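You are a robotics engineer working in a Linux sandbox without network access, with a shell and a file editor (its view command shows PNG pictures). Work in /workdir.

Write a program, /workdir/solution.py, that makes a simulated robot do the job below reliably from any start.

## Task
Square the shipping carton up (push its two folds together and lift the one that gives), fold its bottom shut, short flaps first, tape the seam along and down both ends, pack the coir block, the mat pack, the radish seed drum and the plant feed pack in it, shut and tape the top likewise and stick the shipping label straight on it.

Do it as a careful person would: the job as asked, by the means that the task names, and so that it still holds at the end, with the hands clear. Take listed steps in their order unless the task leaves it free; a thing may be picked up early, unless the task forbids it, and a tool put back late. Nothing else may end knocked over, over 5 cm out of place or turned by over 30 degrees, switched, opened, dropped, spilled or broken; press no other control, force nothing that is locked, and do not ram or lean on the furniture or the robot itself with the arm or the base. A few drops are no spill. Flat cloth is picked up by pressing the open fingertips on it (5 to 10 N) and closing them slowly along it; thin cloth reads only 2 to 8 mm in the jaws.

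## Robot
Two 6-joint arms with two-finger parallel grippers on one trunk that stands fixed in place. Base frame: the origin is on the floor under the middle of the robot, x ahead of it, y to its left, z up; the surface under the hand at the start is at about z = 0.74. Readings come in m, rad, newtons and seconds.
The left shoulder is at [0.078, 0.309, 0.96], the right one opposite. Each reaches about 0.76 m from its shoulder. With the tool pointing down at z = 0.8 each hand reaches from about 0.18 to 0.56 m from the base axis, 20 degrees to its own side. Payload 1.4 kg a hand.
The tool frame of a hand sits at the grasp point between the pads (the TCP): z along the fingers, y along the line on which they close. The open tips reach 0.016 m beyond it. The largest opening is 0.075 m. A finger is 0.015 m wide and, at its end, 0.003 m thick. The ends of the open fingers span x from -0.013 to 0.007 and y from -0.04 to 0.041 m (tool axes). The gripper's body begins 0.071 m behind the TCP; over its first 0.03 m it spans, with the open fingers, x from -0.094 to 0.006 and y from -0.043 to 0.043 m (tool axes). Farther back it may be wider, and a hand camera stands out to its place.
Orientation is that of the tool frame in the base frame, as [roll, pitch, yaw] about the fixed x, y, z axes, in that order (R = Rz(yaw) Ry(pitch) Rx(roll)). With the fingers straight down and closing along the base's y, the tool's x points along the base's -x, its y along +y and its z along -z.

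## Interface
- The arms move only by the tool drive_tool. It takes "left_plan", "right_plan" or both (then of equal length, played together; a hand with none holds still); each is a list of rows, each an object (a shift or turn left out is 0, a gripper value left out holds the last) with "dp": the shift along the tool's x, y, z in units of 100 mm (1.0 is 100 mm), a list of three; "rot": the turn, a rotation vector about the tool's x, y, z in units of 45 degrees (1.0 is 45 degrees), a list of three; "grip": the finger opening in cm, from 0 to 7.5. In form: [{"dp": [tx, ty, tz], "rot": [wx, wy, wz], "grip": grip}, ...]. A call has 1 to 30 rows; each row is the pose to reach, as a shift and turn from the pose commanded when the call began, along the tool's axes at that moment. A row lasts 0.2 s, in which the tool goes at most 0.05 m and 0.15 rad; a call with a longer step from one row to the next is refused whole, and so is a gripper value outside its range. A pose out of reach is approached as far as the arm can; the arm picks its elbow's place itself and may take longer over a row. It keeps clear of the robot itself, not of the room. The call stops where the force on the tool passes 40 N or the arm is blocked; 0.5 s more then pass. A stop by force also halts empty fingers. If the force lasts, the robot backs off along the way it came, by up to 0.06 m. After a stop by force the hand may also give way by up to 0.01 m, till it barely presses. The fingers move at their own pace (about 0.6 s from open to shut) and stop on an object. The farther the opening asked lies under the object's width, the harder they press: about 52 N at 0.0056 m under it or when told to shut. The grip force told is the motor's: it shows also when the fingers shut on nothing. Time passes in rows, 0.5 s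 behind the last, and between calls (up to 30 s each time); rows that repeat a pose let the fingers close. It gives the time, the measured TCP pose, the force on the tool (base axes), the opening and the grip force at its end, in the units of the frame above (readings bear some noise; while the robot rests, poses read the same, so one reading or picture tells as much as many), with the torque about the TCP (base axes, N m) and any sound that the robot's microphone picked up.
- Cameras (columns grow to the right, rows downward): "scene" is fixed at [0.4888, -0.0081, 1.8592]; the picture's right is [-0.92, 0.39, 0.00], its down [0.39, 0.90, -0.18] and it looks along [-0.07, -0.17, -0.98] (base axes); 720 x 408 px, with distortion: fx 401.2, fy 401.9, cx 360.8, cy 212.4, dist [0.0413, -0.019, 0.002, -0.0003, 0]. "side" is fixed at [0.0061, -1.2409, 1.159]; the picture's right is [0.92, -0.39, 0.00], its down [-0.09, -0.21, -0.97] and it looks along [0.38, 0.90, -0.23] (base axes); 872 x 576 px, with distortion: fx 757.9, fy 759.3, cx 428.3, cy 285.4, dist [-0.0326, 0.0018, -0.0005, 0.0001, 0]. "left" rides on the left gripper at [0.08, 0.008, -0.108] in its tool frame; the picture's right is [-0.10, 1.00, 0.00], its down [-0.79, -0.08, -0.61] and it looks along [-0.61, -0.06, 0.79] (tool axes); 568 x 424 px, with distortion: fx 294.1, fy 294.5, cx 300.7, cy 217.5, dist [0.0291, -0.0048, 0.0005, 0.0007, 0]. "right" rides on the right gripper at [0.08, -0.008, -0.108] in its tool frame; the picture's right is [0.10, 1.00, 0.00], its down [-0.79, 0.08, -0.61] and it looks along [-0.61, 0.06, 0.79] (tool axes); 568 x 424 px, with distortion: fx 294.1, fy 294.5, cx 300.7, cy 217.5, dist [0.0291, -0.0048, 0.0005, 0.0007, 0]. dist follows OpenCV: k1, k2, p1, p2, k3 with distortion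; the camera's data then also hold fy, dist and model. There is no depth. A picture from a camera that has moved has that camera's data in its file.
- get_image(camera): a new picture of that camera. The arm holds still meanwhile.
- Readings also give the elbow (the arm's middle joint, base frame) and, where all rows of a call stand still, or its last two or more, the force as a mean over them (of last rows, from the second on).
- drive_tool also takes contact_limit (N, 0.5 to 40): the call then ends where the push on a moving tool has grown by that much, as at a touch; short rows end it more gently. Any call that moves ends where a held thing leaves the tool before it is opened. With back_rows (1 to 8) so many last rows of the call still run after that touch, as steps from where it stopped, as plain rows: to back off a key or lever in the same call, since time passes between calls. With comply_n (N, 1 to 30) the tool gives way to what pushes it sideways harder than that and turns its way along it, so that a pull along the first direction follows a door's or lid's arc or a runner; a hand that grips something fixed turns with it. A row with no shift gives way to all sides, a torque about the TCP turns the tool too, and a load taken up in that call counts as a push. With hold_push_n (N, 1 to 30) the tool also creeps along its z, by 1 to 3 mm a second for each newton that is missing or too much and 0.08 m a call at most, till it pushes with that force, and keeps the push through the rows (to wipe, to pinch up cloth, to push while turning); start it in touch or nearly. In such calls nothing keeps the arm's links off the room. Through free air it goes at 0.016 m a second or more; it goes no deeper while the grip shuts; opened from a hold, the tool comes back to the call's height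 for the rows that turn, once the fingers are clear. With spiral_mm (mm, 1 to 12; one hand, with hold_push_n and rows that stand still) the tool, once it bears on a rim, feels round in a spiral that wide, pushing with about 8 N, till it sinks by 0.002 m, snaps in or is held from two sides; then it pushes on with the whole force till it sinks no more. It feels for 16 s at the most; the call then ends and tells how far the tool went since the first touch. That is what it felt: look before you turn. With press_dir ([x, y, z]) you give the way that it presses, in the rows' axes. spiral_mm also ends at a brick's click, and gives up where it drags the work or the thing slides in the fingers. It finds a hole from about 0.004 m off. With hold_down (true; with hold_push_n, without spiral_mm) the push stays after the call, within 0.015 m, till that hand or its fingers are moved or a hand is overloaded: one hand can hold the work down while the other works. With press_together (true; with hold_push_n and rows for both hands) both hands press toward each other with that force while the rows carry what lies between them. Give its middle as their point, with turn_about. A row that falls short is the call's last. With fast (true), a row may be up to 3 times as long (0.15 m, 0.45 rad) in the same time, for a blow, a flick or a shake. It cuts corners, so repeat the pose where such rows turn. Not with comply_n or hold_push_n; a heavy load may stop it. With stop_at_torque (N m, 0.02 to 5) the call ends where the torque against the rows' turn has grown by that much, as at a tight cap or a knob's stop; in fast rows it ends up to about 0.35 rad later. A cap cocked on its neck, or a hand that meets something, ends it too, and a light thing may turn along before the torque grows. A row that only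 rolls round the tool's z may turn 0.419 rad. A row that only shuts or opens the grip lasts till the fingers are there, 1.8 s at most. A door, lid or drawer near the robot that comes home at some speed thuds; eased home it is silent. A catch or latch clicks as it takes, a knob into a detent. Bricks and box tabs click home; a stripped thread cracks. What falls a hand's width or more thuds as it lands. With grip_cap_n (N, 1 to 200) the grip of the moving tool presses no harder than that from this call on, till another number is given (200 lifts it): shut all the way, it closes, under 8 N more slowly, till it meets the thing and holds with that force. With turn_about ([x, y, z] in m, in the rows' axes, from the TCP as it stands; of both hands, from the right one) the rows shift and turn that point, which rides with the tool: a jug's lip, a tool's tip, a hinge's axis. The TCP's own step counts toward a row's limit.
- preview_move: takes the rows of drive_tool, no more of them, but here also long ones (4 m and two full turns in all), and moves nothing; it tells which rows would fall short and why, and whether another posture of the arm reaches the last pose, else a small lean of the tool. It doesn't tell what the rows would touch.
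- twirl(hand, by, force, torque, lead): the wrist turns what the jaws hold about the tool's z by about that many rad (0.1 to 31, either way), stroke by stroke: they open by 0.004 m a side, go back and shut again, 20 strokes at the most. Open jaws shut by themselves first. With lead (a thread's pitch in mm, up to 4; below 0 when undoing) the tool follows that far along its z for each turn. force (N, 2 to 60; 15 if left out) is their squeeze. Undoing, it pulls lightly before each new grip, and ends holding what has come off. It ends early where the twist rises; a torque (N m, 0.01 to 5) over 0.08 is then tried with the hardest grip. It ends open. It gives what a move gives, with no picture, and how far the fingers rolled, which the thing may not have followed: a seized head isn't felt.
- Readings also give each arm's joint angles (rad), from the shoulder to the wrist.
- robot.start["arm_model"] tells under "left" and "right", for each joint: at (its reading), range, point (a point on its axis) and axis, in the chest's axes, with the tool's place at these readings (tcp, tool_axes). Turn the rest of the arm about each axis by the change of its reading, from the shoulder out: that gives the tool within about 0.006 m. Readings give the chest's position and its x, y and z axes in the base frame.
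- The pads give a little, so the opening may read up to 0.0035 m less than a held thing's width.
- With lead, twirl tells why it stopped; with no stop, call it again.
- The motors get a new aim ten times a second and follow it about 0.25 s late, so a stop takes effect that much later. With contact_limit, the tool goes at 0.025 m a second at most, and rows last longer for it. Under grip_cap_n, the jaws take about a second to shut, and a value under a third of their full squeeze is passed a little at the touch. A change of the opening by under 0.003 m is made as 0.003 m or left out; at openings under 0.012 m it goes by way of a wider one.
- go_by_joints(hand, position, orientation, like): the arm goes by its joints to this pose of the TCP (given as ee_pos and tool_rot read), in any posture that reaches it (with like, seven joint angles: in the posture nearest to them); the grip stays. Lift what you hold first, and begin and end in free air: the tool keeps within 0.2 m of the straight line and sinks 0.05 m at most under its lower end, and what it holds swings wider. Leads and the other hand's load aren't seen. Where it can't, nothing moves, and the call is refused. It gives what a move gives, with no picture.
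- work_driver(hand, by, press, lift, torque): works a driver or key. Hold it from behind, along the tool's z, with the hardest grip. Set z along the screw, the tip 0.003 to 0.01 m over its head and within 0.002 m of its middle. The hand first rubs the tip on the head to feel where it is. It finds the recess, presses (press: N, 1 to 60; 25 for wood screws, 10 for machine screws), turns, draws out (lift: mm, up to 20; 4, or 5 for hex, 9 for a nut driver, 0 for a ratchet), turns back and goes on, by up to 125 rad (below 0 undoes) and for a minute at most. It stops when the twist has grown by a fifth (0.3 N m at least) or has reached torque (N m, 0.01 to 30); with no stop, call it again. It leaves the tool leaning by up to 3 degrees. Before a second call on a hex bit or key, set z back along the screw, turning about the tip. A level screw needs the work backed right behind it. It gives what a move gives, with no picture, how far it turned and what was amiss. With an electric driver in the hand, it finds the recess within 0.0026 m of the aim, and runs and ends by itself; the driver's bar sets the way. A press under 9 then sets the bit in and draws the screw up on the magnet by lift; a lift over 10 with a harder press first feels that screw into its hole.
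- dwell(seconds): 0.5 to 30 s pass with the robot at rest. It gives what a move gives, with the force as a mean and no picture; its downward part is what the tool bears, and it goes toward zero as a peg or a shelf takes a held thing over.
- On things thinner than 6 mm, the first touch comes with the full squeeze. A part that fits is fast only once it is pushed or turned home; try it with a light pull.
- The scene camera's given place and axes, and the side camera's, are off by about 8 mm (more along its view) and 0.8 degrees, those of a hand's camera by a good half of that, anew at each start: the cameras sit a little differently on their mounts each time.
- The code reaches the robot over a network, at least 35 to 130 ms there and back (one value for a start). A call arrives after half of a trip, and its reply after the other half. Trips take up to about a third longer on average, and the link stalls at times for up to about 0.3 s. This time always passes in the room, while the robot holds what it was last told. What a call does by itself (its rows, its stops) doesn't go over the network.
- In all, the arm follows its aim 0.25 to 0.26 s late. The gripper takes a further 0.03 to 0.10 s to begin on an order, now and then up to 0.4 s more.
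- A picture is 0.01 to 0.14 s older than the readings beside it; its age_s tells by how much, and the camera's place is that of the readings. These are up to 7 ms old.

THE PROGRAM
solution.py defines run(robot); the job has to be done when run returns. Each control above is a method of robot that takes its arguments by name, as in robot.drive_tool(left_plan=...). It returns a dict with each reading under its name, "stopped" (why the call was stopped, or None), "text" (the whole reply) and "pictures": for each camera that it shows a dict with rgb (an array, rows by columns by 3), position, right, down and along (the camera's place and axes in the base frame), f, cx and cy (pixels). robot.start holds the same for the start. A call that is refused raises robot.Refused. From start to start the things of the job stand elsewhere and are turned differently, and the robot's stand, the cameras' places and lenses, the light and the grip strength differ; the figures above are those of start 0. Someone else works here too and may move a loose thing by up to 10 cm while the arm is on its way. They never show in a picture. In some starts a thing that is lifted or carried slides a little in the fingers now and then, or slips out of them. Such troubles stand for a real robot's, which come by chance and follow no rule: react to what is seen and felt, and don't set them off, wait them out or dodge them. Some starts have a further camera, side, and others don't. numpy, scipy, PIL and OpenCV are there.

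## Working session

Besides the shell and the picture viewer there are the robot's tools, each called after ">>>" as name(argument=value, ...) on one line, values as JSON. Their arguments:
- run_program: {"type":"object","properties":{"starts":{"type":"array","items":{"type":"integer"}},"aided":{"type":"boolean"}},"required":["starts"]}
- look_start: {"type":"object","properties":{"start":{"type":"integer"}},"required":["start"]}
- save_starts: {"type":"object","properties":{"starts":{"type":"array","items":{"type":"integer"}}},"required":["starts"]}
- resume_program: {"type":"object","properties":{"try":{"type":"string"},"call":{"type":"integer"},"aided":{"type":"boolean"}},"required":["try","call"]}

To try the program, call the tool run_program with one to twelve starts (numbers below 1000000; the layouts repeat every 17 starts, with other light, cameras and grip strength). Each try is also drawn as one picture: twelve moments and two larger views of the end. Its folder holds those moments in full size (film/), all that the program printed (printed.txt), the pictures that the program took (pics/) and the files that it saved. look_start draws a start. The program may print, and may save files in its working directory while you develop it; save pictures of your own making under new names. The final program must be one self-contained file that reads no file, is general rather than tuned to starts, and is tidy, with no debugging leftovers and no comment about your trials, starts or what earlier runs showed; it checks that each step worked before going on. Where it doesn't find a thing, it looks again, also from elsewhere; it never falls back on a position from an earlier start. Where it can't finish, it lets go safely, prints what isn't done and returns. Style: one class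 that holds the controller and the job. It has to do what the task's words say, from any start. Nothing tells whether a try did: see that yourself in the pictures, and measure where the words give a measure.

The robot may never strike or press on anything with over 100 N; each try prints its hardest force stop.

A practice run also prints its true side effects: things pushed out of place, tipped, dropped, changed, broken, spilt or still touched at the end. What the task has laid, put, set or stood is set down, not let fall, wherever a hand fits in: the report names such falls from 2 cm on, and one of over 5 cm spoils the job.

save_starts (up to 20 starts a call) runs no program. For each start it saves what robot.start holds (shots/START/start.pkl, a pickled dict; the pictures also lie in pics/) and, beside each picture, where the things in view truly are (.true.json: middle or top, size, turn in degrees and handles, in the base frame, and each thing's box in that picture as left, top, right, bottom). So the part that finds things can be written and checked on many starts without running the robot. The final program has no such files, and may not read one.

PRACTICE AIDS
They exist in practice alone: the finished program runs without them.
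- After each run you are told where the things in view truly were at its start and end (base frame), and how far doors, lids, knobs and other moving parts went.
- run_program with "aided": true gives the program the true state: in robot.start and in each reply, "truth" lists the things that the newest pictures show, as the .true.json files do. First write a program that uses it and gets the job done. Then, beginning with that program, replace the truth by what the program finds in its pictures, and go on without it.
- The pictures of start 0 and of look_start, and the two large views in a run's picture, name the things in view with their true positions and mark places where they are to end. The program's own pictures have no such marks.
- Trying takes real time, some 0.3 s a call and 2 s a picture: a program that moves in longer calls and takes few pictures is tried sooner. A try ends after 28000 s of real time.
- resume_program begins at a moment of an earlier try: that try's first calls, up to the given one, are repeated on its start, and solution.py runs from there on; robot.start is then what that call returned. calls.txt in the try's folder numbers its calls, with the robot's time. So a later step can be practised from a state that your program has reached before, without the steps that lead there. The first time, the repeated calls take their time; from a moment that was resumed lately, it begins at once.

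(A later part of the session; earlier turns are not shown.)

```bash
cd /workdir && grep -E "   (relocate|park|shift gun|spot|squaring)" runs/097_start40/log.txt | cut -c1-150 | grep -v "   spot" | head -40; echo; awk '/^== 187/{f=1} f' runs/097_start66/log.txt | grep -E "   (park|shift gun|spot|squaring)|^>>|^==" | cut -c1-170 | head -70
```

```text
   squaring [0.46, -0.24, 0.742] -80.0 0.714 0.388 0.177 0.014 0.103 {'r': 'lr lay_out:1305', 'g': 'l carry_carton:1422', 'a': 'lr lay_out:1302', 'c':
   park True [0.52, -0.6, 0.765] 30.0 0.019 0.084 0.052
   relocate right [0.45, -0.475, 0.736] 4.366 0.0 0.018
   squaring [0.46, -0.24, 0.743] -80.0 0.707 0.384 0.174 0.014 0.103 {'r': 'lr lay_out:1305', 'g': 'l carry_carton:1422', 'a': 'r lay_out:1300', 'c': 
   park True [0.52, -0.6, 0.765] 30.0 0.019 0.084 0.052
   relocate right [0.7, -0.325, 0.736] 7.411 1.562 0.02
   squaring [0.46, -0.24, 0.741] -80.0 0.725 0.394 0.178 0.014 0.102 {'r': 'lr lay_out:1305', 'g': 'l carry_carton:1422', 'a': 'l lay_out:1300', 'c': 
   park True [0.52, -0.6, 0.765] 30.0 0.019 0.084 0.052
   relocate right [0.7, -0.325, 0.736] 7.094 1.266 0.036
   squaring [0.46, -0.24, 0.743] -80.0 0.712 0.387 0.176 0.014 0.103 {'r': 'lr lay_out:1305', 'g': 'l carry_carton:1422', 'a': 'r lay_out:1300', 'c': 
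   park True [0.52, -0.6, 0.765] 30.0 0.019 0.084 0.052
   relocate right [0.7, -0.325, 0.736] 6.882 1.0 0.034
   squaring [0.46, -0.24, 0.743] -80.0 0.715 0.388 0.176 0.014 0.103 {'r': 'lr lay_out:1305', 'g': 'l carry_carton:1422', 'a': 'lr lay_out:1302', 'c':
   park True [0.52, -0.6, 0.765] 30.0 0.019 0.084 0.052
   relocate right [0.7, -0.325, 0.736] 6.895 1.0 0.034
   squaring [0.46, -0.24, 0.743] -80.0 0.716 0.389 0.176 0.014 0.103 {'r': 'lr lay_out:1305', 'g': 'l carry_carton:1422', 'a': 'r lay_out:1300', 'c': 
   park True [0.52, -0.6, 0.765] 30.0 0.019 0.084 0.052
   relocate right [0.7, -0.325, 0.736] 6.895 1.0 0.034
   squaring [0.46, -0.24, 0.743] -80.0 0.706 0.384 0.174 0.014 0.103 {'r': 'lr lay_out:1305', 'g': 'l carry_carton:1422', 'a': 'r lay_out:1300', 'c': 
   park True [0.52, -0.6, 0.765] 30.0 0.019 0.084 0.052
   relocate right [0.7, -0.325, 0.736] 6.888 1.0 0.034
   squaring [0.46, -0.24, 0.743] -80.0 0.713 0.387 0.175 0.014 0.103 {'r': 'lr lay_out:1305', 'g': 'l carry_carton:1422', 'a': 'r lay_out:1300', 'c': 
   park True [0.52, -0.6, 0.765] 30.0 0.019 0.084 0.052
   relocate right [0.7, -0.325, 0.736] 6.891 1.0 0.034
   squaring [0.46, -0.24, 0.741] -80.0 0.724 0.393 0.179 0.014 0.103 {'r': 'lr lay_out:1305', 'g': 'l carry_carton:1422', 'a': 'r lay_out:1300', 'c': 
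   park True [0.52, -0.6, 0.765] 30.0 0.019 0.084 0.052
   relocate right [0.7, -0.325, 0.736] 6.893 1.0 0.034
   squaring [0.46, -0.24, 0.742] -80.0 0.703 0.382 0.174 0.014 0.103 {'r': 'lr lay_out:1305', 'g': 'l carry_carton:1422', 'a': 'r lay_out:1300', 'c': 
   park True [0.52, -0.6, 0.765] 30.0 0.019 0.084 0.052
   relocate right [0.7, -0.325, 0.736] 6.914 1.0 0.043
   squaring [0.46, -0.24, 0.743] -80.0 0.711 0.386 0.176 0.014 0.103 {'r': 'lr lay_out:1305', 'g': 'l carry_carton:1422', 'a': 'r lay_out:1300', 'c': 
   park True [0.52, -0.6, 0.765] 30.0 0.019 0.084 0.052

== 187 moving the radish seed drum aside
   squaring [0.46, -0.2, 0.739] -90.0 1.256 0.629 0.133 0.015 0.094 {'g': 'l carry_carton:1422', 'a': 'r lay_out:1300', 'r': 'l carry_carton:1422', 'c': (0.044, 2, '460,-
   park True [0.58, -0.46, 0.76] 50.0 -0.01 0.114 0.052
>> laying the tape gun ready
   shift gun True [0.58, -0.46, 0.76] 50.0 [0.5, 0.0, -0.866] 0 0.391 0.182 0.035
   spot gun 0.95/1.0 err 5,-3,-1 2
   spot gun 0.49/0.1 NO err 104,36,-1 150
   spot gun 0.49/0.1 NO err 104,43,-1 150
   spot coir 0.43/0.0 NO err -5,1,-1 9
   spot coir 0.43/0.0 NO err 6,-7,-1 -8
   spot mat  0.60/0.4 NO err 36,-32,-1 -80
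   spot mat  0.58/0.3 NO err 3,-10,-1 8
   spot radi 1.01/1.0 err 2,1,-1 0
   spot plan 0.00/0.0 NO
   spot plan 0.00/0.0 NO
== 208 laying the tape gun ready
   squaring [0.46, -0.2, 0.739] -90.0 1.251 0.626 0.133 0.015 0.094 {'g': 'l carry_carton:1422', 'a': 'lr lay_out:1302', 'r': 'l carry_carton:1422', 'c': (0.044, 2, '460,
   park False [0.58, -0.46, 0.76] 50.0 -0.01 0.114 0.052
>> sliding the carton
   spot gun 1.00/1.0 err -7,-55,-1 13
   spot coir 0.94/1.0 err -3,-4,-1 -1
   spot mat  0.86/1.0 err 4,-1,-1 -2
   spot radi 1.01/1.0 err 3,2,-1 0
   spot plan 0.73/0.7 NO err -1,4,-1 5
   spot plan 0.73/0.7 NO err -1,4,-1 5
== 226 sliding the carton
   squaring [0.474, -0.191, 0.738] -88.873 0.0 -1.5 0.134 0.022 0.141 {'r': 'l carry_carton:1422', 'g': 'l carry_carton:1422', 'a': 'l carry_carton:1429', 'c': (0.061, 30
   park True [0.54, -0.46, 0.76] 60.0 -0.013 0.363 0.052
>> laying the tape gun ready
   shift gun True [0.54, -0.46, 0.76] 60.0 [0.819, 0.0, -0.574] -20 5.212 0.196 0.015
   spot gun 0.75/0.9 err 7,-6,-1 4
   spot gun 0.89/0.8 err 1,0,-5 -1
   spot coir 0.93/1.0 err -3,-5,-1 -1
   spot mat  0.87/1.0 err 4,-1,-1 -2
   spot radi 1.01/1.0 err 3,2,-1 -0
   spot plan 0.00/0.0 NO
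   spot plan 0.00/0.0 NO
== 247 laying the tape gun ready
   squaring [0.474, -0.188, 0.74] -89.594 0.0 0.832 0.254 0.005 0.132 {'r': 'l carry_carton:1429', 'g': 'l carry_carton:1422', 'a': 'l carry_carton:1429', 'c': (0.005, 85
   park False [0.54, -0.46, 0.76] 60.0 -0.015 0.363 0.052
>> squaring the carton
   spot gun 0.90/0.8 err 2,-1,-5 -0
   spot coir 0.93/1.0 err -3,-4,-1 -1
   spot mat  0.87/1.0 err 4,-1,-1 -2
   spot radi 1.01/1.0 err 3,2,-1 0
   spot plan 0.00/0.0 NO
   spot plan 0.00/0.0 NO
== 282 squaring the carton
   squaring [0.475, -0.19, 0.739] -90.133 0.0 0.832 0.243 0.005 0.132 {'r': 'l carry_carton:1429', 'g': 'l carry_carton:1422', 'a': 'l carry_carton:1429', 'c': (0.005, 85
   park False [0.54, -0.46, 0.76] 60.0 -0.014 0.363 0.052
>> squaring the carton
   spot gun 0.00/0.0 NO
   spot gun 0.00/0.0 NO
   spot coir 0.93/1.0 err -3,-5,-1 -1
   spot mat  0.90/1.0 err 3,-1,-1 -2
   spot radi 1.01/1.0 err 3,1,-1 0
   spot plan 0.00/0.0 NO
   spot plan 0.00/0.0 NO
== 316 squaring the carton
   squaring [0.475, -0.19, 0.738] -87.512 0.0 -1.5 0.147 0.021 0.141 {'r': 'l carry_carton:1422', 'g': 'l carry_carton:1422', 'a': 'l carry_carton:1429', 'c': (0.062, 30,
   park False [0.54, -0.46, 0.76] 60.0 -0.013 0.363 0.052
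>> squaring the carton
   spot gun 0.00/0.0 NO
   spot gun 0.00/0.0 NO
   spot coir 0.93/1.0 err -4,-5,-1 -1
   spot mat  0.90/1.0 err 3,-1,-1 -2
   spot radi 1.01/1.0 err 3,2,-1 0
   spot plan 0.00/0.0 NO
   spot plan 0.00/0.0 NO
== 356 squaring the carton
```

```bash
cd /workdir && cat src/50_find.py
```

```text
    # ------------------------------------------------------------ finding the things

    def spot(self, name, views, reach=None, leeway=0.0):
        """Looks for a thing in pictures, anywhere or within reach of where it last was. Gives the best match and notes it, if it is sure."""
        known = self.things.get(name)
        others = [box for other, thing in (self.things | self.packed).items() if name not in (other, "carton") for box in solid(thing)]
        views = [changed(view, nearness=nearness(view, others)) for view in views]

        def allowed(p):
            on_table = self.inside_table(p) > -0.02 if self.table and name not in ("table", "leaflet") else p[:, 0] > 0
            return on_table & (norm(p - known.p) < reach) if reach else on_table

        def match(size, looks, doubt=0.0):
            best = search(views, looks, self.table_z + {"gun": 0.029, "carton": 0.006}.get(name, 0),
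                          allowed, range(-60, 61, 8) if name in ("table", "leaflet") else range(0, 360, 15))
            return changed(best, kind=name, size=size, score=best.score - doubt, angle=2, flaps={})

        tipped = fallen_looks(name) if name in GOODS and name in self.fallen else []
        found = max([match(GOODS.get(name), LOOKS[name])] + [match(*way, 0.1) for way in tipped], key=lambda best: best.score)
        found.sure = found.score > SURE[name] and found.seen > (0.2 if name in ("table", "leaflet") else 0.7)
        log('   spot', self.tell_spot(name, found, found.sure))
        if found.sure and name == "table":
            self.table = found
        elif found.sure and not (leeway and norm(found.p - known.p) < leeway):
            self.things[name] = found
        return found

    def spot_best(self, name, *sets, **options):
        return any(self.spot(name, views, **options).sure for views in sets)

    def hunt(self, name):
        """Looks for a thing from above, and with the hands' cameras at whatever is like it and all over the table."""
        self.stow(*SIDE)
        views, seen = [self.look("scene")], []
        guess = self.things[name].p if name in self.things else vec(0.4, {"gun": -0.5, "feeder": 0.4}.get(name, 0), self.table_z)
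        unseen = sorted((vec(*arm_foot(hand)[:2], self.table_z) + far * rot(Z, side * azimuth)[:, 0] for (hand, side), (far, azimuth)
                         in product(SIDE.items(), ((0.4, -40), (0.6, -20), (0.3, 0), (0.55, 15), (0.42, 40), (0.38, 70)))),
                        key=lambda point: -norm(point - guess)) + [guess]
        while unseen:
            found = self.spot(name, views if self.mounts["scene"].any() else views[-1:])
            checked = any(norm(found.p - point) < 0.1 for point in seen)
            if found.sure and (checked or name not in GOODS):
                return
            seen.append(found.p if seen and found.score > 0.55 and not checked else unseen.pop())
            hand = self.nearer_hand(seen[-1])
            with suppress(Trouble):
                self.stow(OTHER[hand])
                self.aim_camera(hand, seen[-1], seen[-1] - arm_foot(hand) - 0.5 * Z, 0.38)
                views.append(self.look(hand))
        raise Trouble(f"the {name} is nowhere to be seen")

    @staticmethod
    def nearer_hand(point):
        return "left" if point[1] > 0 else "right"

    def survey(self):
        """Finds everything on the table, and calibrates arms and cameras on the flat carton."""
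        self.stow(*SIDE)
        views = [self.first_view, self.look("scene")]
        for name in LOOKS:
            self.spot(name, views)
        if "carton" not in self.things:
            self.hunt("carton")
        for hand in SIDE:
            for way in self.survey_poses(hand, 12):
                with suppress(Trouble):
                    self.travel(**{hand: way})
                    views.append(self.look(hand))
            self.stow(hand)
        for _ in range(2):
            self.orient_flat_carton(views)
            fit = self.calibrate(views)
        log('   calibrated', fit)
        if fit < 0.6:
            raise Trouble("the pictures of the flat carton do not agree")
        missing = [name for name in LOOKS if name != "carton" and not self.spot_best(name, views[:2], views)]
        for name in missing:
            self.things.pop(name, None)
            self.hunt(name)

    def orient_flat_carton(self, views):
        """The slit between the upper flaps lies off the middle, away from the fold that gives."""
        carton = self.things["carton"]
        slits = vec(*product(np.linspace(0.02, 0.04, 21), (-0.11, -0.09, -0.07, 0.07, 0.09, 0.11), (0.005,))).reshape(21, 6, 3)
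        depth = np.zeros(2)
        for view, k in product(views, (0, 1)):
            pixels = project(view, carton.p + slits @ (carton.R @ rot(Z, 180 * k)).T)
            if sample(view.open, pixels).all() and (view.camera == "scene" or self.mounts[view.camera].any()):
                light = sample(view.tints[..., 0], pixels).mean(1)
                depth[k] += np.median(light) - light.min()
        log('   slit', depth)
        self.things["carton"] = changed(carton, R=carton.R @ rot(Z, 180 * (depth[0] > depth[1])))

    def fit_carton(self, views, guess, reaches):
        """Fits the carton's place, squareness and loose flaps to its outline. Its score is the share of the outline that shows."""
        loose = [(wall, end) for wall in WALLS for end in (-1, 1) if end not in self.taped and guess.angle > 5]
        spread = np.r_[0.03, 0.03, 0.002, 15, 0.5 if self.taped or guess.angle < 5 else 15, [6] * len(loose)]
        others = [box for name, thing in self.things.items() if name != "carton" for box in solid(thing)]

        def model(x):
            carton = changed(guess, R=rot(Z, x[3]) @ guess.R, angle=guess.angle + x[4])
            low = min(plate.centre @ carton.R[2] - np.abs(carton.R[2] @ plate.axes) @ plate.half
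                      for key, plate in carton_plates(carton).items() if key in WALLS or key in loose and abs(carton.R[2, 1]) > 0.5)
            carton.p = vec(*guess.p[:2], self.table_z - low + CARD * (bool(self.taped) and carton.R[2, 1] > 0.5)) + x[:3]
            carton.flaps = guess.flaps | {key: guess.flaps.get(key, 0) + turn for key, turn in zip(loose, x[5:])}
            return carton, placed(carton_plates(carton).values(), carton.p, carton.R)

        def misses(x):
            boxes = model(x)[1]
            return np.concatenate([((project(view, spots(boxes, which, local)) - found) * normal).sum(1)
                                   for view, which, local, found, normal in matches])

        x = np.zeros(len(spread))
        for reach in reaches:
            boxes, matches, count = model(x)[1], [], 1
            for view in views:
                which, local, normal = outline(view, boxes)
                points = spots(boxes, which, local)
                pixels = project(view, points)
                offset, fall = find_steps(view, pixels, normal, reach if view.camera in SIDE else max(reach / 2.5, 3))
                shown = ~behind(view.p, points, others) & (sample(view.open, pixels + vec(-5, 0, 5)[:, None, None] * normal).min(0) > 0.5)
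                good, count = shown & (fall > 0.18), count + shown.sum()
                matches.append((view, which[good], local[good], (pixels + offset[:, None] * normal)[good], normal[good]))
            x = improve(misses, x, spread, reach / 4, 0.15)
        return changed(model(x)[0], score=np.sum(np.abs(misses(x)) < 2) / count, count=count)

    def scan_flap(self, views, carton, key):
        """The angle at which the free edges of a flap show, if that is clearly another than the one assumed."""
        others = placed([plate for other, plate in carton_plates(carton).items() if other != key], carton.p, carton.R)
        places = np.vstack([np.linspace((-0.9, 1, 0), (0.9, 1, 0), 16), *[np.linspace((side, -0.2, 0), (side, 0.9, 0), 6) for side in (-1, 1)]])
        assumed, angles, scores = carton.flaps[key], np.arange(-60, 96, 2), []
        for angle in angles:
            flap = placed([carton_plates(changed(carton, flaps={key: angle}))[key]], carton.p, carton.R)[0]
            points, along = flap.centre + places * (1, key[1], 1) * flap.half @ flap.axes.T, flap.axes.T[[0] * 16 + [1] * 12]
            weights = [sample(view.open, project(view, points)) * ~behind(view.p, points, others) for view in views]
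            scores.append((np.sum(np.multiply(weights, [edginess(view, points, along) for view in views])) + 4) / (np.sum(weights) + 12))
        needed = max(np.max(scores, where=np.abs(angles - assumed) < 7, initial=0) + 0.12, 0.71 if assumed > 75 else 0.57)
        return angles[np.argmax(scores)] if max(scores) > needed else assumed

    def find_carton(self, views, before):
        """Finds the carton as the last step should have left it or, failing that, as it may be instead."""
        expected, reaches = self.things["carton"], (24, 14, 8, 5, 3)

        def anywhere(guess):
            points = np.vstack([lattice(plate._replace(half=plate.half * (0.93, 0.93, 0)), 3)[::3] for plate in carton_plates(guess).values()])
            found = search(views, [("card", points @ guess.R.T)], guess.p[2], lambda p: norm(p - guess.p) < (0.2 if best.score > 0.3 else 0.35), range(-90, 90, 10))
            return self.fit_carton(views, changed(guess, p=found.p, R=found.R @ guess.R) if found.score else guess, reaches)

        best = self.fit_carton(views, expected, reaches)
        if best.score < 0.75:
            guesses = [expected, before]
            if abs(expected.R[2, 2]) > 0.5:
                guesses += [changed(expected, angle=angle, p=vec(*expected.p[:2], self.table_z + CARD + WIDTH / 2 * sin(angle))) for angle in (20, 40, 60)]
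            fits = [best, self.fit_carton(views, before, reaches), *map(anywhere, guesses)]
            if max(fit.score for fit in fits) < 0.65:
                fits += [self.fit_carton(views, changed(guess, p=guess.p + vec(x, y, 0)), (50, 35, *reaches))
                         for guess, x, y in product((expected, before), *[(-0.06, 0, 0.06)] * 2)]
            log('   guesses', [round(fit.score, 2) for fit in fits[:7]], max(fit.score for fit in fits))
            best = max(fits, key=lambda fit: fit.score + 0.03 * (fit is fits[0]))
        end = round(best.R[2, 1])
        if end and end not in self.taped:
            flaps = best.flaps | {(wall, end): self.scan_flap(views, best, (wall, end)) for wall in WALLS}
            best = best if flaps == best.flaps else self.fit_carton(views, changed(best, flaps=flaps), reaches[2:])
        log('   carton', self.tell_carton(best))
        if best.score < 0.45:
            raise Trouble("the carton is not to be made out")
        self.things["carton"] = best

    def watch(self, hand):
        self.aim_camera(hand, self.things["carton"].p, vec(0.4, -0.65 * SIDE[hand], -0.65), 0.36)

    def observe(self, before):
        """Looks at the carton from both sides and from above, and finds the loose things anew."""
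        for hand in sorted(SIDE, key=lambda hand: self.aim(hand).p[2]):
            self.watch(hand)
        views = [self.look(camera) for camera in self.mounts]
        self.find_carton(views, before)
        for name in ("gun", *GOODS):
            if name in self.things:
                near = [view for view in views[:-1] if norm(view.p - self.things[name].p) < 0.5]
                self.spot_best(name, views[-1:], near + views[-1:], reach=0.16, leeway=0.025)
        if self.tries["sticking the label on"]:
            self.label = self.find_label(views)

    def confirm(self, name, *hands):
        """Just before hands meet a thing, looks whether it is still there."""
        known = self.things[name]
        if self.rehearsal:
            return known
        views = [self.look(camera) for camera in (*hands, "scene")]
        if name == "carton":
            found = self.fit_carton(views, known, (10, 5, 3))
            log('   confirm', self.tell_carton(found))
            if found.count > 40 and (found.score < 0.35 or norm(found.p - known.p) > 0.01):
                raise Trouble("the carton has moved")
            return known
        found = trace(views[0], known) if name in GOODS else None
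        log('   confirm', found and self.tell_spot(name, changed(found, seen=1), found.score > 0.85))
        if found and found.score > 0.85:
            self.things[name] = found
        elif not self.spot(name, views, 0.16).sure:
            self.tries[name] += 1
            if self.tries[name] % 2:
                self.missed = name
                raise Trouble(f"the {name} is not where it was")
        elif norm(self.things[name].p - known.p) > 0.02 or np.any(self.things[name].size != known.size):
            raise Trouble(f"the {name} has moved")
        return self.things[name]
```

```bash
cd /workdir && cat > t2.py <<'E'
from off import *
r=sys.argv[1]; ims=[]
for n in map(int,sys.argv[2].split(',')):
    F=views(r,'scene'); f=min(F,key=lambda f:abs(int(f.split('view')[-1][:4])-n)); s,v=load(f)
    px=project(v,s.table.p+vec(*product((-.4,.4),(-.65,.65),(0,)))@s.table.R.T); a,b=np.maximum(px.min(0),0).astype(int),px.max(0).astype(int)
    ims.append(text(cv2.resize(v.rgb[a[1]:b[1],a[0]:b[0]],None,fx=1.5,fy=1.5),f.split('view')[-1][:4]))
mont(ims,3,520)
E
python3 t2.py 097_start66 187,208,226,247,316,379; ls runs/097_start66/pics | grep side | head -30
```

```text
000_side.json
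000_side.png
098_side.json
098_side.png
125_side.json
125_side.png
147_side.json
147_side.png
169_side.json
169_side.png
192_side.json
192_side.png
217_side.json
217_side.png
239_side.json
239_side.png
257_side.json
257_side.png
278_side.json
278_side.png
314_side.json
314_side.png
350_side.json
350_side.png
392_side.json
392_side.png
415_side.json
415_side.png
431_side.json
431_side.png
```

View /workdir/v/a.png

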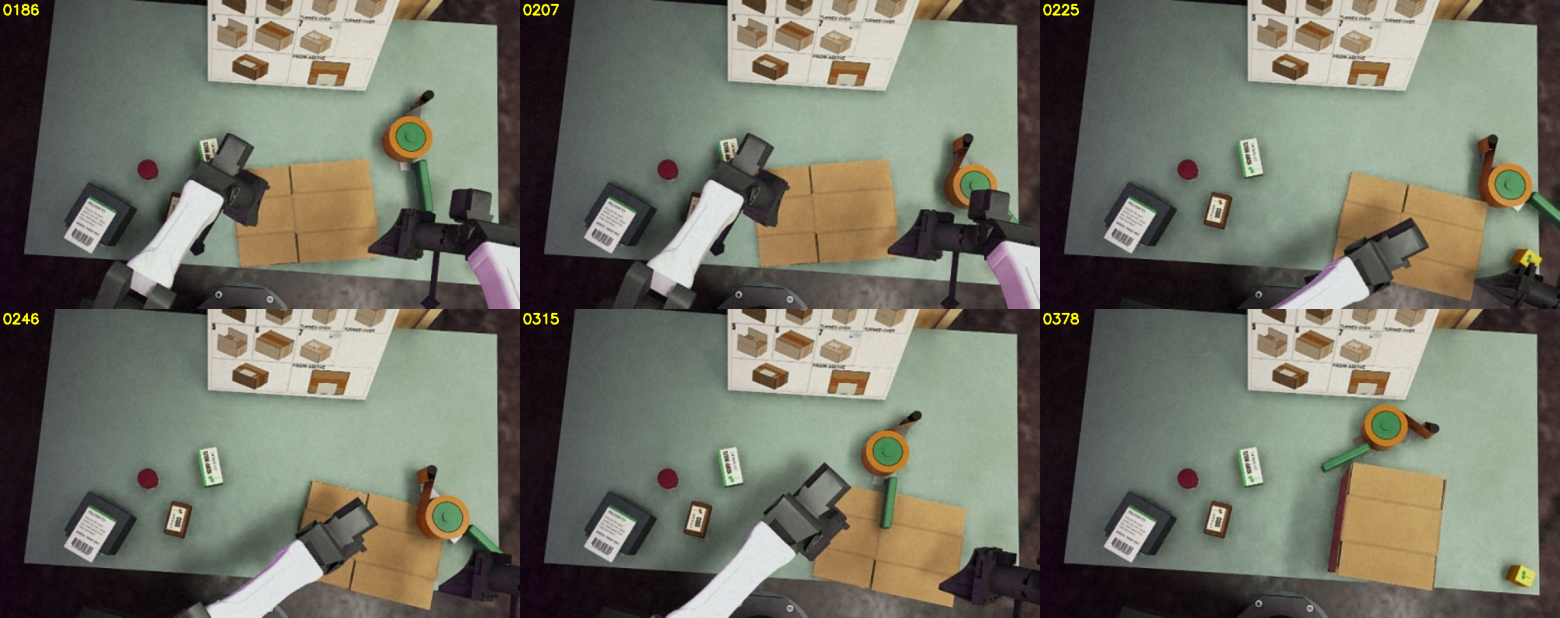

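```bash
cd /workdir && ./Q 097_start40 '^== 201' | grep -v squaring | head -32; echo; CUT=160 ./S 097_start35 | grep -v "^   squaring\|^   =" | sed -n '/long flaps/,$p' | head -40
```

```text
== 201 moving the plant feed pack aside
   park True [.52,-.6,.765] 3.0 .019 .084 .052
>> moving the plant feed pack aside
   relocate right [.7,-.325,.736] 6.895 1.0 .034
202 R 666,-322,827 e-2,2,2 r1 F-11,0,1 g75
   confirm plan 1.00/1.0 err -2,4,-1 -0
206 R 694,-318,777 e0,2,1 r0 F-14,0,2 g75
207 R 694,-322,777 e0,-2,1 r0 F-15,2,1 g75
208 R 695,-322,778 e1,-2,2 r0 F-12,1,3 g39
209 R 690,-323,821 e-5,-4,-15 r2 F-1,1,-6 g39 [-4,-5,-7 t2]
210 R 696,-325,824 e-1,0,-2 r1 F-15,1,0 g39 [-5,-5,-4 t1]
211 R 697,-326,778 e-1,-1,2 r0 F-2,1,2 g39 [-3,-5,0 t0]
212 R 696,-326,777 e-1,-1,1 r0 F-14,0,6 g39 [-3,-4,1 t0]
213 R 697,-325,779 e0,0,0 r0 F-1,1,0 g70 [-2,-5,-2 t0]
    ! right hand out of reach,approached as far as the arm can : row 1 (row 1: the arm can't take that pose from this posture; short by .0 m and .07 rad)
214 R 680,-324,754 e0,0,0 r0 F-5,1,1 g70
    ! stopped : stopped in row 3 (right hand): the force on the tool passed its limit at 40 N 
TROUBLE a move was cut short: stopped in row 3 (right hand): the force on the tool passed its limit at 40 N 
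215 L 409,29,907 e-8,1,-7 r2 F7,-3,2 g0 R 680,-324,754 e0,0,0 r0 F-1,0,0 g70
216 L 409,29,907 e-8,1,-7 r2 F7,-2,1 g15
217 L 412,28,953 e-5,0,-1 r0 F-2,2,-4 g15
219 L 412,28,954 e-1,-2,1 r0 F9,-3,2 g15 R 680,-323,754 e0,1,0 r0 F-4,0,0 g70
220 R 680,-323,754 e0,1,0 r0 F-3,1,0 g70
221 R 679,-324,785 e-2,0,-9 r1 F1,0,-3 g70
222 L 321,397,1037 e0,0,5 r1 F5,0,6 g15
223 R 323,-385,1017 e0,1,3 r1 F5,0,3 g70
224 R 426,-242,889 e1,0,-2 r1 F-8,3,0 g0
225 L 435,32,893 e-5,3,-5 r1 F-12,4,-2 g0
   carton .81/412 at 502,-112,743 y-82 w1 0,0,0,0 0,0,0,0 err 0,-2,0 max 2
== 231 moving the plant feed pack aside

>> folding the bottom's long flaps
   confirm 0.76/352 at 414,-178,856 y-41 w89 90,87,-1,-1 3,-2,1,0 err 2,0,-3 max 3
   carton 0.92/434 at 405,-188,858 y-37 w90 88,88,51,54 1,1,3,0 err -1,-1,-1 max 2
>> taping the bottom
   confirm None
   confirm 0.89/309 at 404,-189,857 y-37 w89 86,87,52,52 1,0,3,0 err -1,-1,-2 max 2
   check roller [0.0, -0.008, 0.002] 0.8950842
   check tape False 38 7.5 ripriprip ripriprip ripripripripriprip 
   carton 0.82/471 at 404,-194,859 y-36 w89 89,89,85,90 0,1,3,0 err -1,0,0 max 2
>> taping the bottom
   confirm None
   confirm 0.87/238 at 404,-196,857 y-36 w89 89,88,84,87 0,1,2,0 err -1,-2,-2 max 2
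   check roller [0.0, 0.008, 0.003] 0.8335626
TROUBLE no pose of the left hand reaches there tape:2107 tape_seam:1755 easer:887 rate:871
   carton 0.81/461 at 404,-194,859 y-36 w89 89,89,85,88 1,1,1,0 err -1,0,0 max 2
>> taping the bottom
   confirm None
   confirm 0.88/240 at 404,-196,857 y-36 w89 89,88,85,86 0,1,1,0 err -1,-2,-2 max 2
   check roller [0.0, -0.011, 0.006] 0.85336864
TROUBLE no pose of the left hand reaches there tape:2107 tape_seam:1755 easer:887 rate:871
   carton 0.80/457 at 403,-195,858 y-36 w89 89,89,84,91 1,1,2,1 err -1,0,-1 max 1
>> taping the bottom
   confirm None
   confirm 0.87/238 at 403,-197,857 y-36 w89 89,89,84,87 0,1,2,1 err 0,-2,-2 max 2
   check roller [0.0, -0.003, 0.005] 0.8585555
TROUBLE no pose of the left hand reaches there tape:2107 tape_seam:1755 easer:887 rate:871
   carton 0.81/454 at 401,-196,859 y-36 w89 89,89,85,88 1,1,2,1 err -1,0,0 max 1
>> taping the bottom
   confirm None
   confirm 0.86/235 at 401,-198,858 y-35 w89 89,88,85,87 0,1,2,1 err -1,-1,-1 max 2
   check roller [0.0, -0.01, 0.002] 0.8357406
TROUBLE no pose of the left hand reaches there tape:2107 tape_seam:1755 easer:887 rate:871
   carton 0.81/486 at 401,-197,858 y-36 w89 89,90,82,87 1,2,2,1 err -1,0,-1 max 2
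>> taping the bottom
   confirm None
   confirm 0.87/237 at 401,-199,858 y-35 w89 89,89,84,87 0,2,2,1 err -1,-2,-1 max 2
   check roller [0.0, -0.013, 0.008] 0.8657017
TROUBLE no pose of the left hand reaches there tape:2107 tape_seam:1755 easer:887 rate:871
   carton 0.82/449 at 400,-198,859 y-36 w89 89,89,86,89 0,1,2,1 err -1,0,0 max 1
>> taping the bottom
```

```bash
cd /workdir && ./Q 097_start34 '^>> squaring' | head -40; python3 -c "
import pickle; import sys
from off import *
print(len(SCENES))"; for r in runs/097*; do echo -n "${r#*start}: "; grep "^>>" $r/log.txt | sort | uniq -c | awk '$1>1{$2=""; printf "%s;", $0}'; echo; done
```

```text
>> squaring the carton
163 L 431,-28,805 e-1,2,-1 r1 F-1,-1,4 g0
164 R 441,-432,813 e-1,0,-1 r0 F-10,6,0 g0
   confirm .99/310 at 441,-228,750 y-89 w2 0,0,0,0 0,0,0,0 err 1,-1,3 max 3
170 L 430,-31,763 e-2,0,-1 r0 F-1,1,3 g0
171 L 428,-30,757 e-2,2,-2 r1 F1,2,10 g0
172 L 428,-30,757 e0,0,3 r1 F4,2,12 g0
173 L 428,-29,757 e0,0,3 r1 F4,1,10 g0
174 R 439,-434,759 e-2,-2,-1 r1 F4,-1,10 g0
175 R 438,-431,761 e-3,0,-7 r1 F9,-5,-4 g0
176 R 436,-425,767 e-5,2,-7 r1 F9,-6,-3 g0
177 R 437,-423,767 e-4,-1,-8 r1 F10,-6,-4 g0
178 R 437,-418,768 e-4,0,-8 r1 F10,-6,-3 g0
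179 R 437,-415,769 e-4,0,-7 r1 F10,-6,-3 g0
180 R 437,-411,769 e-5,0,-7 r1 F10,-6,-2 g0 # w2 [.439,-.148,.743] y-89 t0
181 L 427,-31,758 e0,-2,4 r1 F4,6,11 g0 R 437,-401,770 e-4,3,-6 r1 F9,-14,-3 g0 # w2 [.439,-.141,.743] y-89 t0
182 L 427,-37,762 e-1,-7,7 r2 F3,22,9 g0 R 438,-396,771 e-3,8,-5 r2 F5,-26,-2 g0
183 L 428,-30,760 e0,0,0 r0 F0,4,3 g0 R 436,-403,780 e0,0,0 r0 F-3,0,1 g0
    ! stopped : stopped in row 4 (left hand): the force on the tool passed its limit at 40 N  # w5 [.439,-.141,.743] y-89 t0
TROUBLE a move was cut short: stopped in row 4 (left hand): the force on the tool passed its limit at 40 N 
184 L 428,-30,760 e0,0,0 r0 F1,3,2 g0 R 436,-403,780 e0,-1,0 r0 F-4,-1,0 g0
185 L 429,-35,764 e1,-4,4 r1 F0,1,1 g14 # w5 [.44,-.154,.748] y-89 t2
186 L 426,-31,796 e-2,-1,-3 r1 F0,1,-5 g15 # w2 [.439,-.15,.743] y-89 t0
187 L 427,-34,795 e0,-2,-1 r1 F3,0,3 g15 R 443,-401,779 e2,3,1 r1 F-5,2,2 g0
188 R 444,-400,779 e4,3,1 r2 F-1,0,2 g15
189 R 439,-398,810 e-1,6,-8 r2 F1,0,-4 g15
190 R 316,-396,1031 e0,4,0 r2 F3,-1,5 g15
191 L 323,387,1020 e2,-3,-3 r1 F5,0,4 g15
192 L 343,-93,925 e-6,-5,1 r1 F-7,9,-2 g0
193 R 351,-343,907 e-1,4,-4 r2 F-7,1,-2 g0
   carton .79/377 at 440,-225,748 y-89 w2 0,0,0,0 0,0,0,0 err 0,0,1 max 1
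== 199 squaring the carton
21
18: 2  laying the tape gun ready;3  moving the coir block aside;3  moving the radish seed drum aside;2  packing the plant feed pack;2  putting the tape gun back;3  sliding the carton;
34: 2  squaring the carton;2  standing the carton bottom up at -90 degrees;
35: 2  moving the mat pack aside;3  packing the mat pack;2  packing the radish seed drum;2  standing the carton bottom up at -90 degrees;9  taping the bottom;5  tipping the carton onto its bottom;
36: 2  moving the mat pack aside;3  sliding the carton;
37: 2  standing the carton bottom up at -90 degrees;
38: 2  squaring the carton;2  standing the carton bottom up at -90 degrees;
40: 9  moving the plant feed pack aside;
41: 2  standing the carton bottom up at -90 degrees;
47: 2  standing the carton bottom up at -90 degrees;
48: 2  standing the carton bottom up at -90 degrees;
50: 2  moving the coir block aside;2  packing the plant feed pack;2  standing the carton bottom up at -90 degrees;2  taping the top;
66: 9  laying the tape gun ready;2  moving the plant feed pack aside;2  moving the radish seed drum aside;3  squaring the carton;
```

```bash
cd /workdir && python3 - <<'E'
from ed import *
put('plan_parking','''
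    def plan_parking(self):
        """A place for the gun, clear of the work, where the hand can take it from the roller's side. It may lie there already.

        While the carton lies and needs much room, a place farther off will do for the time being.
        """
        gun = self.things["gun"]
        self.zones.pop("gun", None)
        x, y, yaw = grid(np.arange(0.1, 0.7, 0.02), np.arange(-0.8, -0.2, 0.02), range(-40, 120, 10))
        spots, turns = np.vstack([gun.p, np.c_[x, y, 0 * x + gun.p[2]]]), np.vstack([[gun.R], rot(Z, yaw)])

        def plan(grasp):
            q, room = true_inverse(spots + turns @ grasp.p, turns @ grasp.R, "right", self.arms["right"].error)
            keep = np.flatnonzero((room > 0.06) & (q[:, 5] > -0.5))
            p, R = spots[keep], turns[keep]
            centres = p[:, None] + GUN_BALLS[:, :3] @ np.swapaxes(R, 1, 2)
            gap = np.min([self.free_room(centres, ("gun", *GOODS)), self.zone_gap(centres), self.zone_gap(centres - 0.02 * Z)], 0)
            gap = (gap - GUN_BALLS[:, 3]).min(1)
            crowd = sum((norm(centres - self.things[name].p) < 0.1).any(1) for name in GOODS if name in self.things)
            moves = 4 * (keep > 0) + 5.5 * (grasp is not WORKING_GRASP) + 3 * norm(p - gun.p + 0.1 * (R - gun.R)[..., 0])
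            best = self.rate("right", (p + R @ grasp.p)[:, None], (R @ grasp.R)[:, None], 0.06,
                             6 * np.maximum(1 - gap / 0.025, 0) ** 2 + 0.3 * crowd + moves, ("table",), ("gun", "carton", "arm", *GOODS))[0]
            log('   park', grasp is WORKING_GRASP, keep[best.index] > 0, p[best.index], heading(R[best.index, :, 0]), gap[best.index], best.cost, best.room, best.gap)
            return changed(best, place=changed(gun, p=p[best.index], R=R[best.index]) if keep[best.index] else gun)

        place = cheapest(plan, [WORKING_GRASP] + [Way(0.015 * X, leaning(0, 40, 0))] * ("squaring" in self.zones), 5.5).place
        self.zones["gun"] = Record(boxes=solid(place), balls=vec(*[(*at.p + 0.03 * at.R[:, 0], 0.04) for at in (gun, place)]))
        return place
''')
sub('''        far = [good.kind for good in goods if norm((good.p - arm_foot(self.nearer_hand(good.p)))[:2]) > 0.6]
''','''        far = {good.kind for good in goods if norm((good.p - arm_foot(self.nearer_hand(good.p)))[:2]) > 0.6} - self.moved
''')
sub('''        self.put_down(best.pinch.hand, best.place)
''','''        self.put_down(best.pinch.hand, best.place)
        self.moved.add(name)
''')
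sub('''        self.taped, self.fallen, self.packed, self.tries, self.seed = set(), set(), {}, Counter(), 0
''','''        self.taped, self.moved, self.fallen = set(), set(), set()
        self.packed, self.tries, self.seed = {}, Counter(), 0
''')
E
sed -i "s/    s.fallen=getattr(s,'fallen',set())/    s.fallen=getattr(s,'fallen',set()); s.moved=getattr(s,'moved',set())/" off.py; echo "NEW={'nudged':False,'moved':set()}" > new.py
cat > t1.py <<'E'
from off import *
import time
for r in sys.argv[1:]:
  for d in sorted(glob.glob(f'runs/{r}*')):
    d=d[5:]; s=mark(d,marks(d)[0]); s.__class__=Dev; s.robot=Record(T={},fake=True); s.rehearsal=None
    QUIET.append(1); s.plan_work(); g=s.plan_squaring(); QUIET.pop(); print(d,g is s.things['carton'],g.p,round(heading(g.R[:,0])),round(s.zones['squaring'].cost,1))
    t=time.time(); s.plan_parking(); print('   t',round(time.time()-t,1))
E
export OMP_NUM_THREADS=1; (python3 t1.py 097 > /tmp/o1 2>&1 & python3 t1.py 094 > /tmp/o2 2>&1; wait); cat /tmp/o1 /tmp/o2 | tr '\n' '~' | sed 's/~   t/ t/g; s/~   park/ |/g' | tr '~' '\n' | cut -c1-220 | head -40; ./Q 097_start35 '^>> taping the bottom' | grep -E "roll|landed|check" | tail -12
```

```text
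097_start18 False [ 0.46  -0.     0.743] -100 0.3 | True True [0.54, -0.48, 0.766] 60.0 0.026 4.299 0.263 0.052 t 10.9
097_start34 False [ 0.43  -0.24   0.749] -90 0.3 | True True [0.4, -0.66, 0.772] 30.0 0.028 4.354 0.286 0.052 t 9.9
097_start35 True [ 0.353 -0.351  0.737] -121 0.6 | True True [0.1, -0.72, 0.76] 0.0 0.045 4.027 0.464 0.052 t 10.3
097_start36 False [ 0.43  -0.04   0.741] -90 3.5 | True True [0.38, -0.56, 0.764] 50.0 0.062 4.016 0.579 0.052 t 10.7
097_start37 False [ 0.46  -0.16   0.738] -90 0.3 | True True [0.46, -0.6, 0.761] 40.0 0.027 4.227 0.319 0.052 t 10.5
097_start38 True [ 0.426 -0.202  0.738] -107 0.0 | True True [0.36, -0.68, 0.761] 30.0 0.062 4.024 0.4 0.052 t 8.7
097_start40 False [ 0.46  -0.24   0.742] -80 0.4 | True True [0.52, -0.6, 0.765] 30.0 0.019 6.538 0.084 0.052 | False True [0.54, -0.52, 0.765] 0.0 0.028 9.53 1.167 0.053 t 16.6
097_start41 False [ 0.4   -0.04   0.753] -90 0.4 | True False [0.403, -0.53, 0.776] 27.795 0.076 2.235 0.076 0.052 t 9.7
097_start47 False [ 0.43  -0.12   0.753] -80 0.6 | True True [0.28, -0.5, 0.776] 30.0 0.024 4.154 0.295 0.052 t 10.8
097_start48 True [ 0.438 -0.115  0.755] -87 0.0 | True True [0.3, -0.56, 0.778] 40.0 0.035 4.026 0.518 0.052 t 10.3
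097_start50 False [ 0.43  -0.04   0.739] -100 0.7 | True True [0.5, -0.5, 0.762] 50.0 0.031 4.031 0.295 0.052 t 11.8
097_start66 False [ 0.46  -0.2    0.737] -90 0.6 | True True [0.6, -0.42, 0.76] 50.0 -0.006 16.042 0.063 0.052 | False True [0.66, -0.4, 0.76] 20.0 0.027 10.059 0.231 0.053 t 17.0
094_start18 False [ 0.46  -0.     0.744] -100 0.3 | True True [0.54, -0.46, 0.767] 60.0 0.034 4.233 0.344 0.052 t 11.5
094_start21 True [ 0.426 -0.201  0.741] -107 0.0 | True True [0.36, -0.68, 0.764] 30.0 0.058 4.025 0.406 0.052 t 10.4
094_start27 False [ 0.46  -0.     0.749] -80 0.2 | True True [0.52, -0.48, 0.772] 60.0 0.031 4.01 0.41 0.052 t 10.6
094_start30 False [ 0.46  -0.12   0.736] -80 0.8 | True True [0.28, -0.5, 0.759] 30.0 0.028 4.15 0.29 0.052 t 10.5
094_start31 True [ 0.438 -0.111  0.754] -88 0.0 | True True [0.3, -0.54, 0.777] 40.0 0.032 4.026 0.492 0.052 t 9.9
094_start39 False [ 0.43  -0.08   0.743] -100 0.1 | True True [0.38, -0.54, 0.766] 40.0 0.038 4.018 0.327 0.052 t 10.5
094_start42 False [0.37  0.16  0.742] 80 1.0 | True True [0.52, -0.32, 0.765] 70.0 0.02 5.052 0.254 0.052 t 10.6
094_start43 False [0.43  0.12  0.754] 120 2.0 | True True [0.54, -0.38, 0.777] 70.0 0.028 4.399 0.368 0.052 t 11.1
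094_start45 False [ 0.46  -0.28   0.752] -100 0.5 | True False [0.331, -0.682, 0.775] 14.91 0.033 0.349 0.211 0.052 t 10.5
094_start46 True [ 0.417 -0.087  0.744] -89 0.5 | True True [0.44, -0.6, 0.767] 60.0 0.03 4.072 0.489 0.052 t 9.2
094_start49 False [ 0.4  -0.28  0.75] -120 0.8 | True True [0.24, -0.74, 0.773] 30.0 0.031 4.007 0.505 0.052 t 9.7
094_start66 False [ 0.46  -0.     0.737] -100 0.9 | True True [0.56, -0.42, 0.76] 60.0 0.028 4.428 0.273 0.052 t 9.8
   roll .055 [-.056,-.001,.014] [-.0,.1,.0] -6,4,8 rip
   roll .073 [-.074,.002,.014] [.0,-.1,.0] -5,3,8 rip
   roll .087 [-.089,.002,.014] [.1,-.2,.0] -5,3,8 rip
   roll .091 [-.093,.0,.014] [.2,-.2,.0] -5,3,8 
   landed [-.122,.011,-.01]
   roll .145 [-.121,.002,-.021] [.0,-.2,.1] -4,4,8 
   roll .159 [-.121,.0,-.036] [.0,-.2,.2] -5,3,8 
   roll .161 [-.121,.002,-.038] [.0,-.1,.1] -5,3,8 
   roll .171 [-.121,.002,-.048] [.0,-.3,.3] -5,3,8 
   roll .171 [-.121,.002,-.048] [.0,-.1,.1] -5,3,8 
   roll .181 [-.121,.002,-.057] [.0,-.3,.2] -5,3,8 
   check tape False 38 7.5 ripriprip ripriprip ripripripripriprip 
```

```bash
cd /workdir && ./Q 097_start35 '^>> taping the bottom' | sed -n '/roll .087/,/check tape/p' | cut -c1-200; grep -h "check tape" runs/09[47]*/log.txt | awk '{print $3,$4,$5}' | sort | uniq -c; grep -h "check tape" runs/097_start35/log.txt
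```

```text
   roll .087 [-.089,.002,.014] [.1,-.2,.0] -5,3,8 rip
356 R 262,-73,1099 e-2,-2,0 r1 F3,0,8 g22 [-5,6,4 t91 c89,23,4] L 433,-131,915 e-9,6,-8 r3 F2,3,24 g70 # b:90,90,90,90 t:0,0,1,-2 w89 [.356,-.253,.859] y-37 t90
   roll .091 [-.093,.0,.014] [.2,-.2,.0] -5,3,8 
357 R 215,-31,1049 e2,1,-2 r1 F3,-2,1 g22 [-4,4,3 t90 c89,22,2] L 432,-131,915 e-10,6,-8 r3 F-3,4,22 g70
   hover [.01,-.002,.001]
358 R 225,-42,1063 e-4,3,11 r4 F-4,8,0 g22 [-6,3,3 t93 c88,19,2] L 432,-131,916 e-9,5,-7 r2 F-6,5,21 g70 # b:90,90,90,90 t:0,0,1,-2 w89 [.356,-.254,.859] y-36 t90
   landed [-.122,.011,-.01]
359 R 226,-41,1052 e0,1,-1 r1 F-3,0,-7 g22 [-6,3,4 t91 c88,18,2] L 431,-132,915 e-11,5,-9 r3 F1,0,21 g70 # b:90,90,90,90 t:0,0,1,-2 w89 [.357,-.256,.859] y-36 t90
   roll .145 [-.121,.002,-.021] [.0,-.2,.1] -4,4,8 
360 R 226,-41,1036 e0,1,-3 r0 F-4,2,0 g22 [-6,3,3 t90 c87,19,2] L 431,-132,915 e-11,5,-9 r3 F0,2,21 g70 # b:90,90,90,90 t:0,0,1,-2 w89 [.358,-.256,.859] y-36 t90
   roll .159 [-.121,.0,-.036] [.0,-.2,.2] -5,3,8 
361 R 227,-41,1035 e0,1,-3 r0 F-9,5,0 g22 [-6,3,3 t90 c87,18,2] L 431,-132,915 e-11,5,-9 r3 F1,1,21 g70
   roll .161 [-.121,.002,-.038] [.0,-.1,.1] -5,3,8 
362 R 227,-42,1025 e0,1,-2 r1 F-6,3,1 g22 [-7,3,3 t90 c87,18,2] L 431,-132,915 e-11,5,-9 r3 F0,2,20 g70
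   roll .171 [-.121,.002,-.048] [.0,-.3,.3] -5,3,8 
363 R 227,-42,1025 e0,1,-2 r1 F-7,3,-2 g22 [-7,3,3 t90 c87,17,2] L 431,-132,915 e-11,5,-9 r3 F-1,1,21 g70
   roll .171 [-.121,.002,-.048] [.0,-.1,.1] -5,3,8 
364 R 227,-41,1016 e0,1,-1 r0 F-5,3,1 g22 [-7,3,3 t90 c88,18,2] L 431,-132,915 e-10,5,-9 r3 F0,1,21 g70
   roll .181 [-.121,.002,-.057] [.0,-.3,.2] -5,3,8 
365 R 239,-53,1030 e-1,-1,3 r2 F-4,4,-9 g22 [-6,2,4 t91 c88,18,3] L 432,-132,916 e-10,4,-8 r2 F-5,5,22 g70
    ! heard : snap
366 R 215,-31,1129 e0,3,-3 r1 F-1,-4,-10 g22 [-5,4,5 t90 c89,20,4] # b:90,90,90,90 t:0,0,1,-2 w89 [.358,-.257,.859] y-36 t90
367 L 439,-138,955 e-2,-1,2 r1 F-13,9,-4 g71 # b:90,90,90,90 t:0,0,1,-1 w89 [.359,-.256,.859] y-36 t90
   check tape False 38 7.5 ripriprip ripriprip ripripripripriprip 
      2 False 38 7.5
     40 True 38 7.5
   check tape False 38 7.5 ripriprip ripriprip ripripripripriprip 
   check tape True 38 7.5 ripriprip ripriprip ripripripripriprip riprip
   check tape True 38 7.5 rip, , ripriprip ripriprip ripripripriprip rip
```

```bash
cd /workdir && grep "check tape False" runs/09[47]*/log.txt; f=$(grep -l "check tape False" runs/09[47]*/log.txt | grep -v start35); grep -E "roll |landed|check tape|^>> tap" $f | cut -c1-90 | grep -B22 -A1 "tape False"; echo; grep -h "   roll" runs/09[47]*/log.txt | awk '{ $1="";print}' | sed -E 's/\[[^]]*\]//g' | awk '{s=""; for(i=3;i<=NF;i++) s=s" "$i; if (s ~ /snap/) print $1, s}' | sort | uniq -c
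```

```text
runs/094_start42/log.txt:   check tape False 38 7.5 riprip ripriprip ripripripripriprip 
runs/097_start35/log.txt:   check tape False 38 7.5 ripriprip ripriprip ripripripripriprip 
   roll -0.172 [0.121, 0.001, -0.055] [-0.0, -0.0, 0.5] -3,0,11 
   roll -0.154 [0.12, 0.001, -0.032] [-0.0, -0.1, 0.7] -3,1,11 rip
   roll -0.14 [0.12, 0.001, -0.02] [-0.0, -0.1, 1.1] -3,1,11 rip
   roll -0.136 [0.12, 0.001, -0.015] [-0.0, -0.2, 1.4] -3,1,11 
   landed [0.091, 0.005, 0.026]
   roll -0.091 [0.09, 0.001, 0.014] [0.0, -0.1, 0.0] 7,2,11 
   roll -0.067 [0.068, 0.0, 0.014] [0.0, -0.1, 0.0] 7,2,11 rip
   roll -0.053 [0.051, 0.0, 0.014] [0.1, -0.1, 0.0] 7,2,11 rip
   roll -0.04 [0.04, 0.0, 0.014] [0.1, -0.2, 0.0] 7,2,11 rip
   roll -0.04 [0.038, 0.0, 0.014] [0.1, -0.0, 0.0] 7,2,11 
   roll -0.016 [0.013, 0.0, 0.014] [0.2, -0.0, 0.0] 6,2,11 rip
   roll 0.008 [-0.013, -0.002, 0.014] [0.3, 0.1, 0.0] 5,2,11 rip
   roll 0.032 [-0.033, 0.0, 0.014] [0.4, 0.1, 0.0] 5,2,11 rip
   roll 0.056 [-0.057, -0.0, 0.014] [0.4, 0.1, 0.0] 5,2,11 rip
   roll 0.074 [-0.074, 0.0, 0.014] [0.4, 0.1, 0.0] 5,2,11 rip
   roll 0.088 [-0.088, 0.0, 0.014] [0.5, 0.1, 0.0] 5,2,11 rip
   roll 0.091 [-0.092, -0.001, 0.014] [0.5, 0.1, 0.0] 6,1,11 
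   landed [-0.12, 0.009, -0.013]
   roll 0.145 [-0.12, 0.002, -0.014] [-0.0, -0.1, -0.4] 2,-2,11 
   roll 0.159 [-0.121, -0.002, -0.036] [-0.0, 0.0, -0.3] 0,-4,11 
   roll 0.161 [-0.12, -0.0, -0.036] [0.0, 0.0, 0.0] 0,-4,11 
   roll 0.171 [-0.121, 0.002, -0.043] [-0.0, -0.1, -0.2] 0,-4,11 
   check tape False 38 7.5 riprip ripriprip ripripripripriprip 
>> taping the bottom

     17 -0.154  snap, rip
      2 -0.172  rip, snap, rip
      1 -0.172  snap, rip
      3 0.181  snap, rip
```

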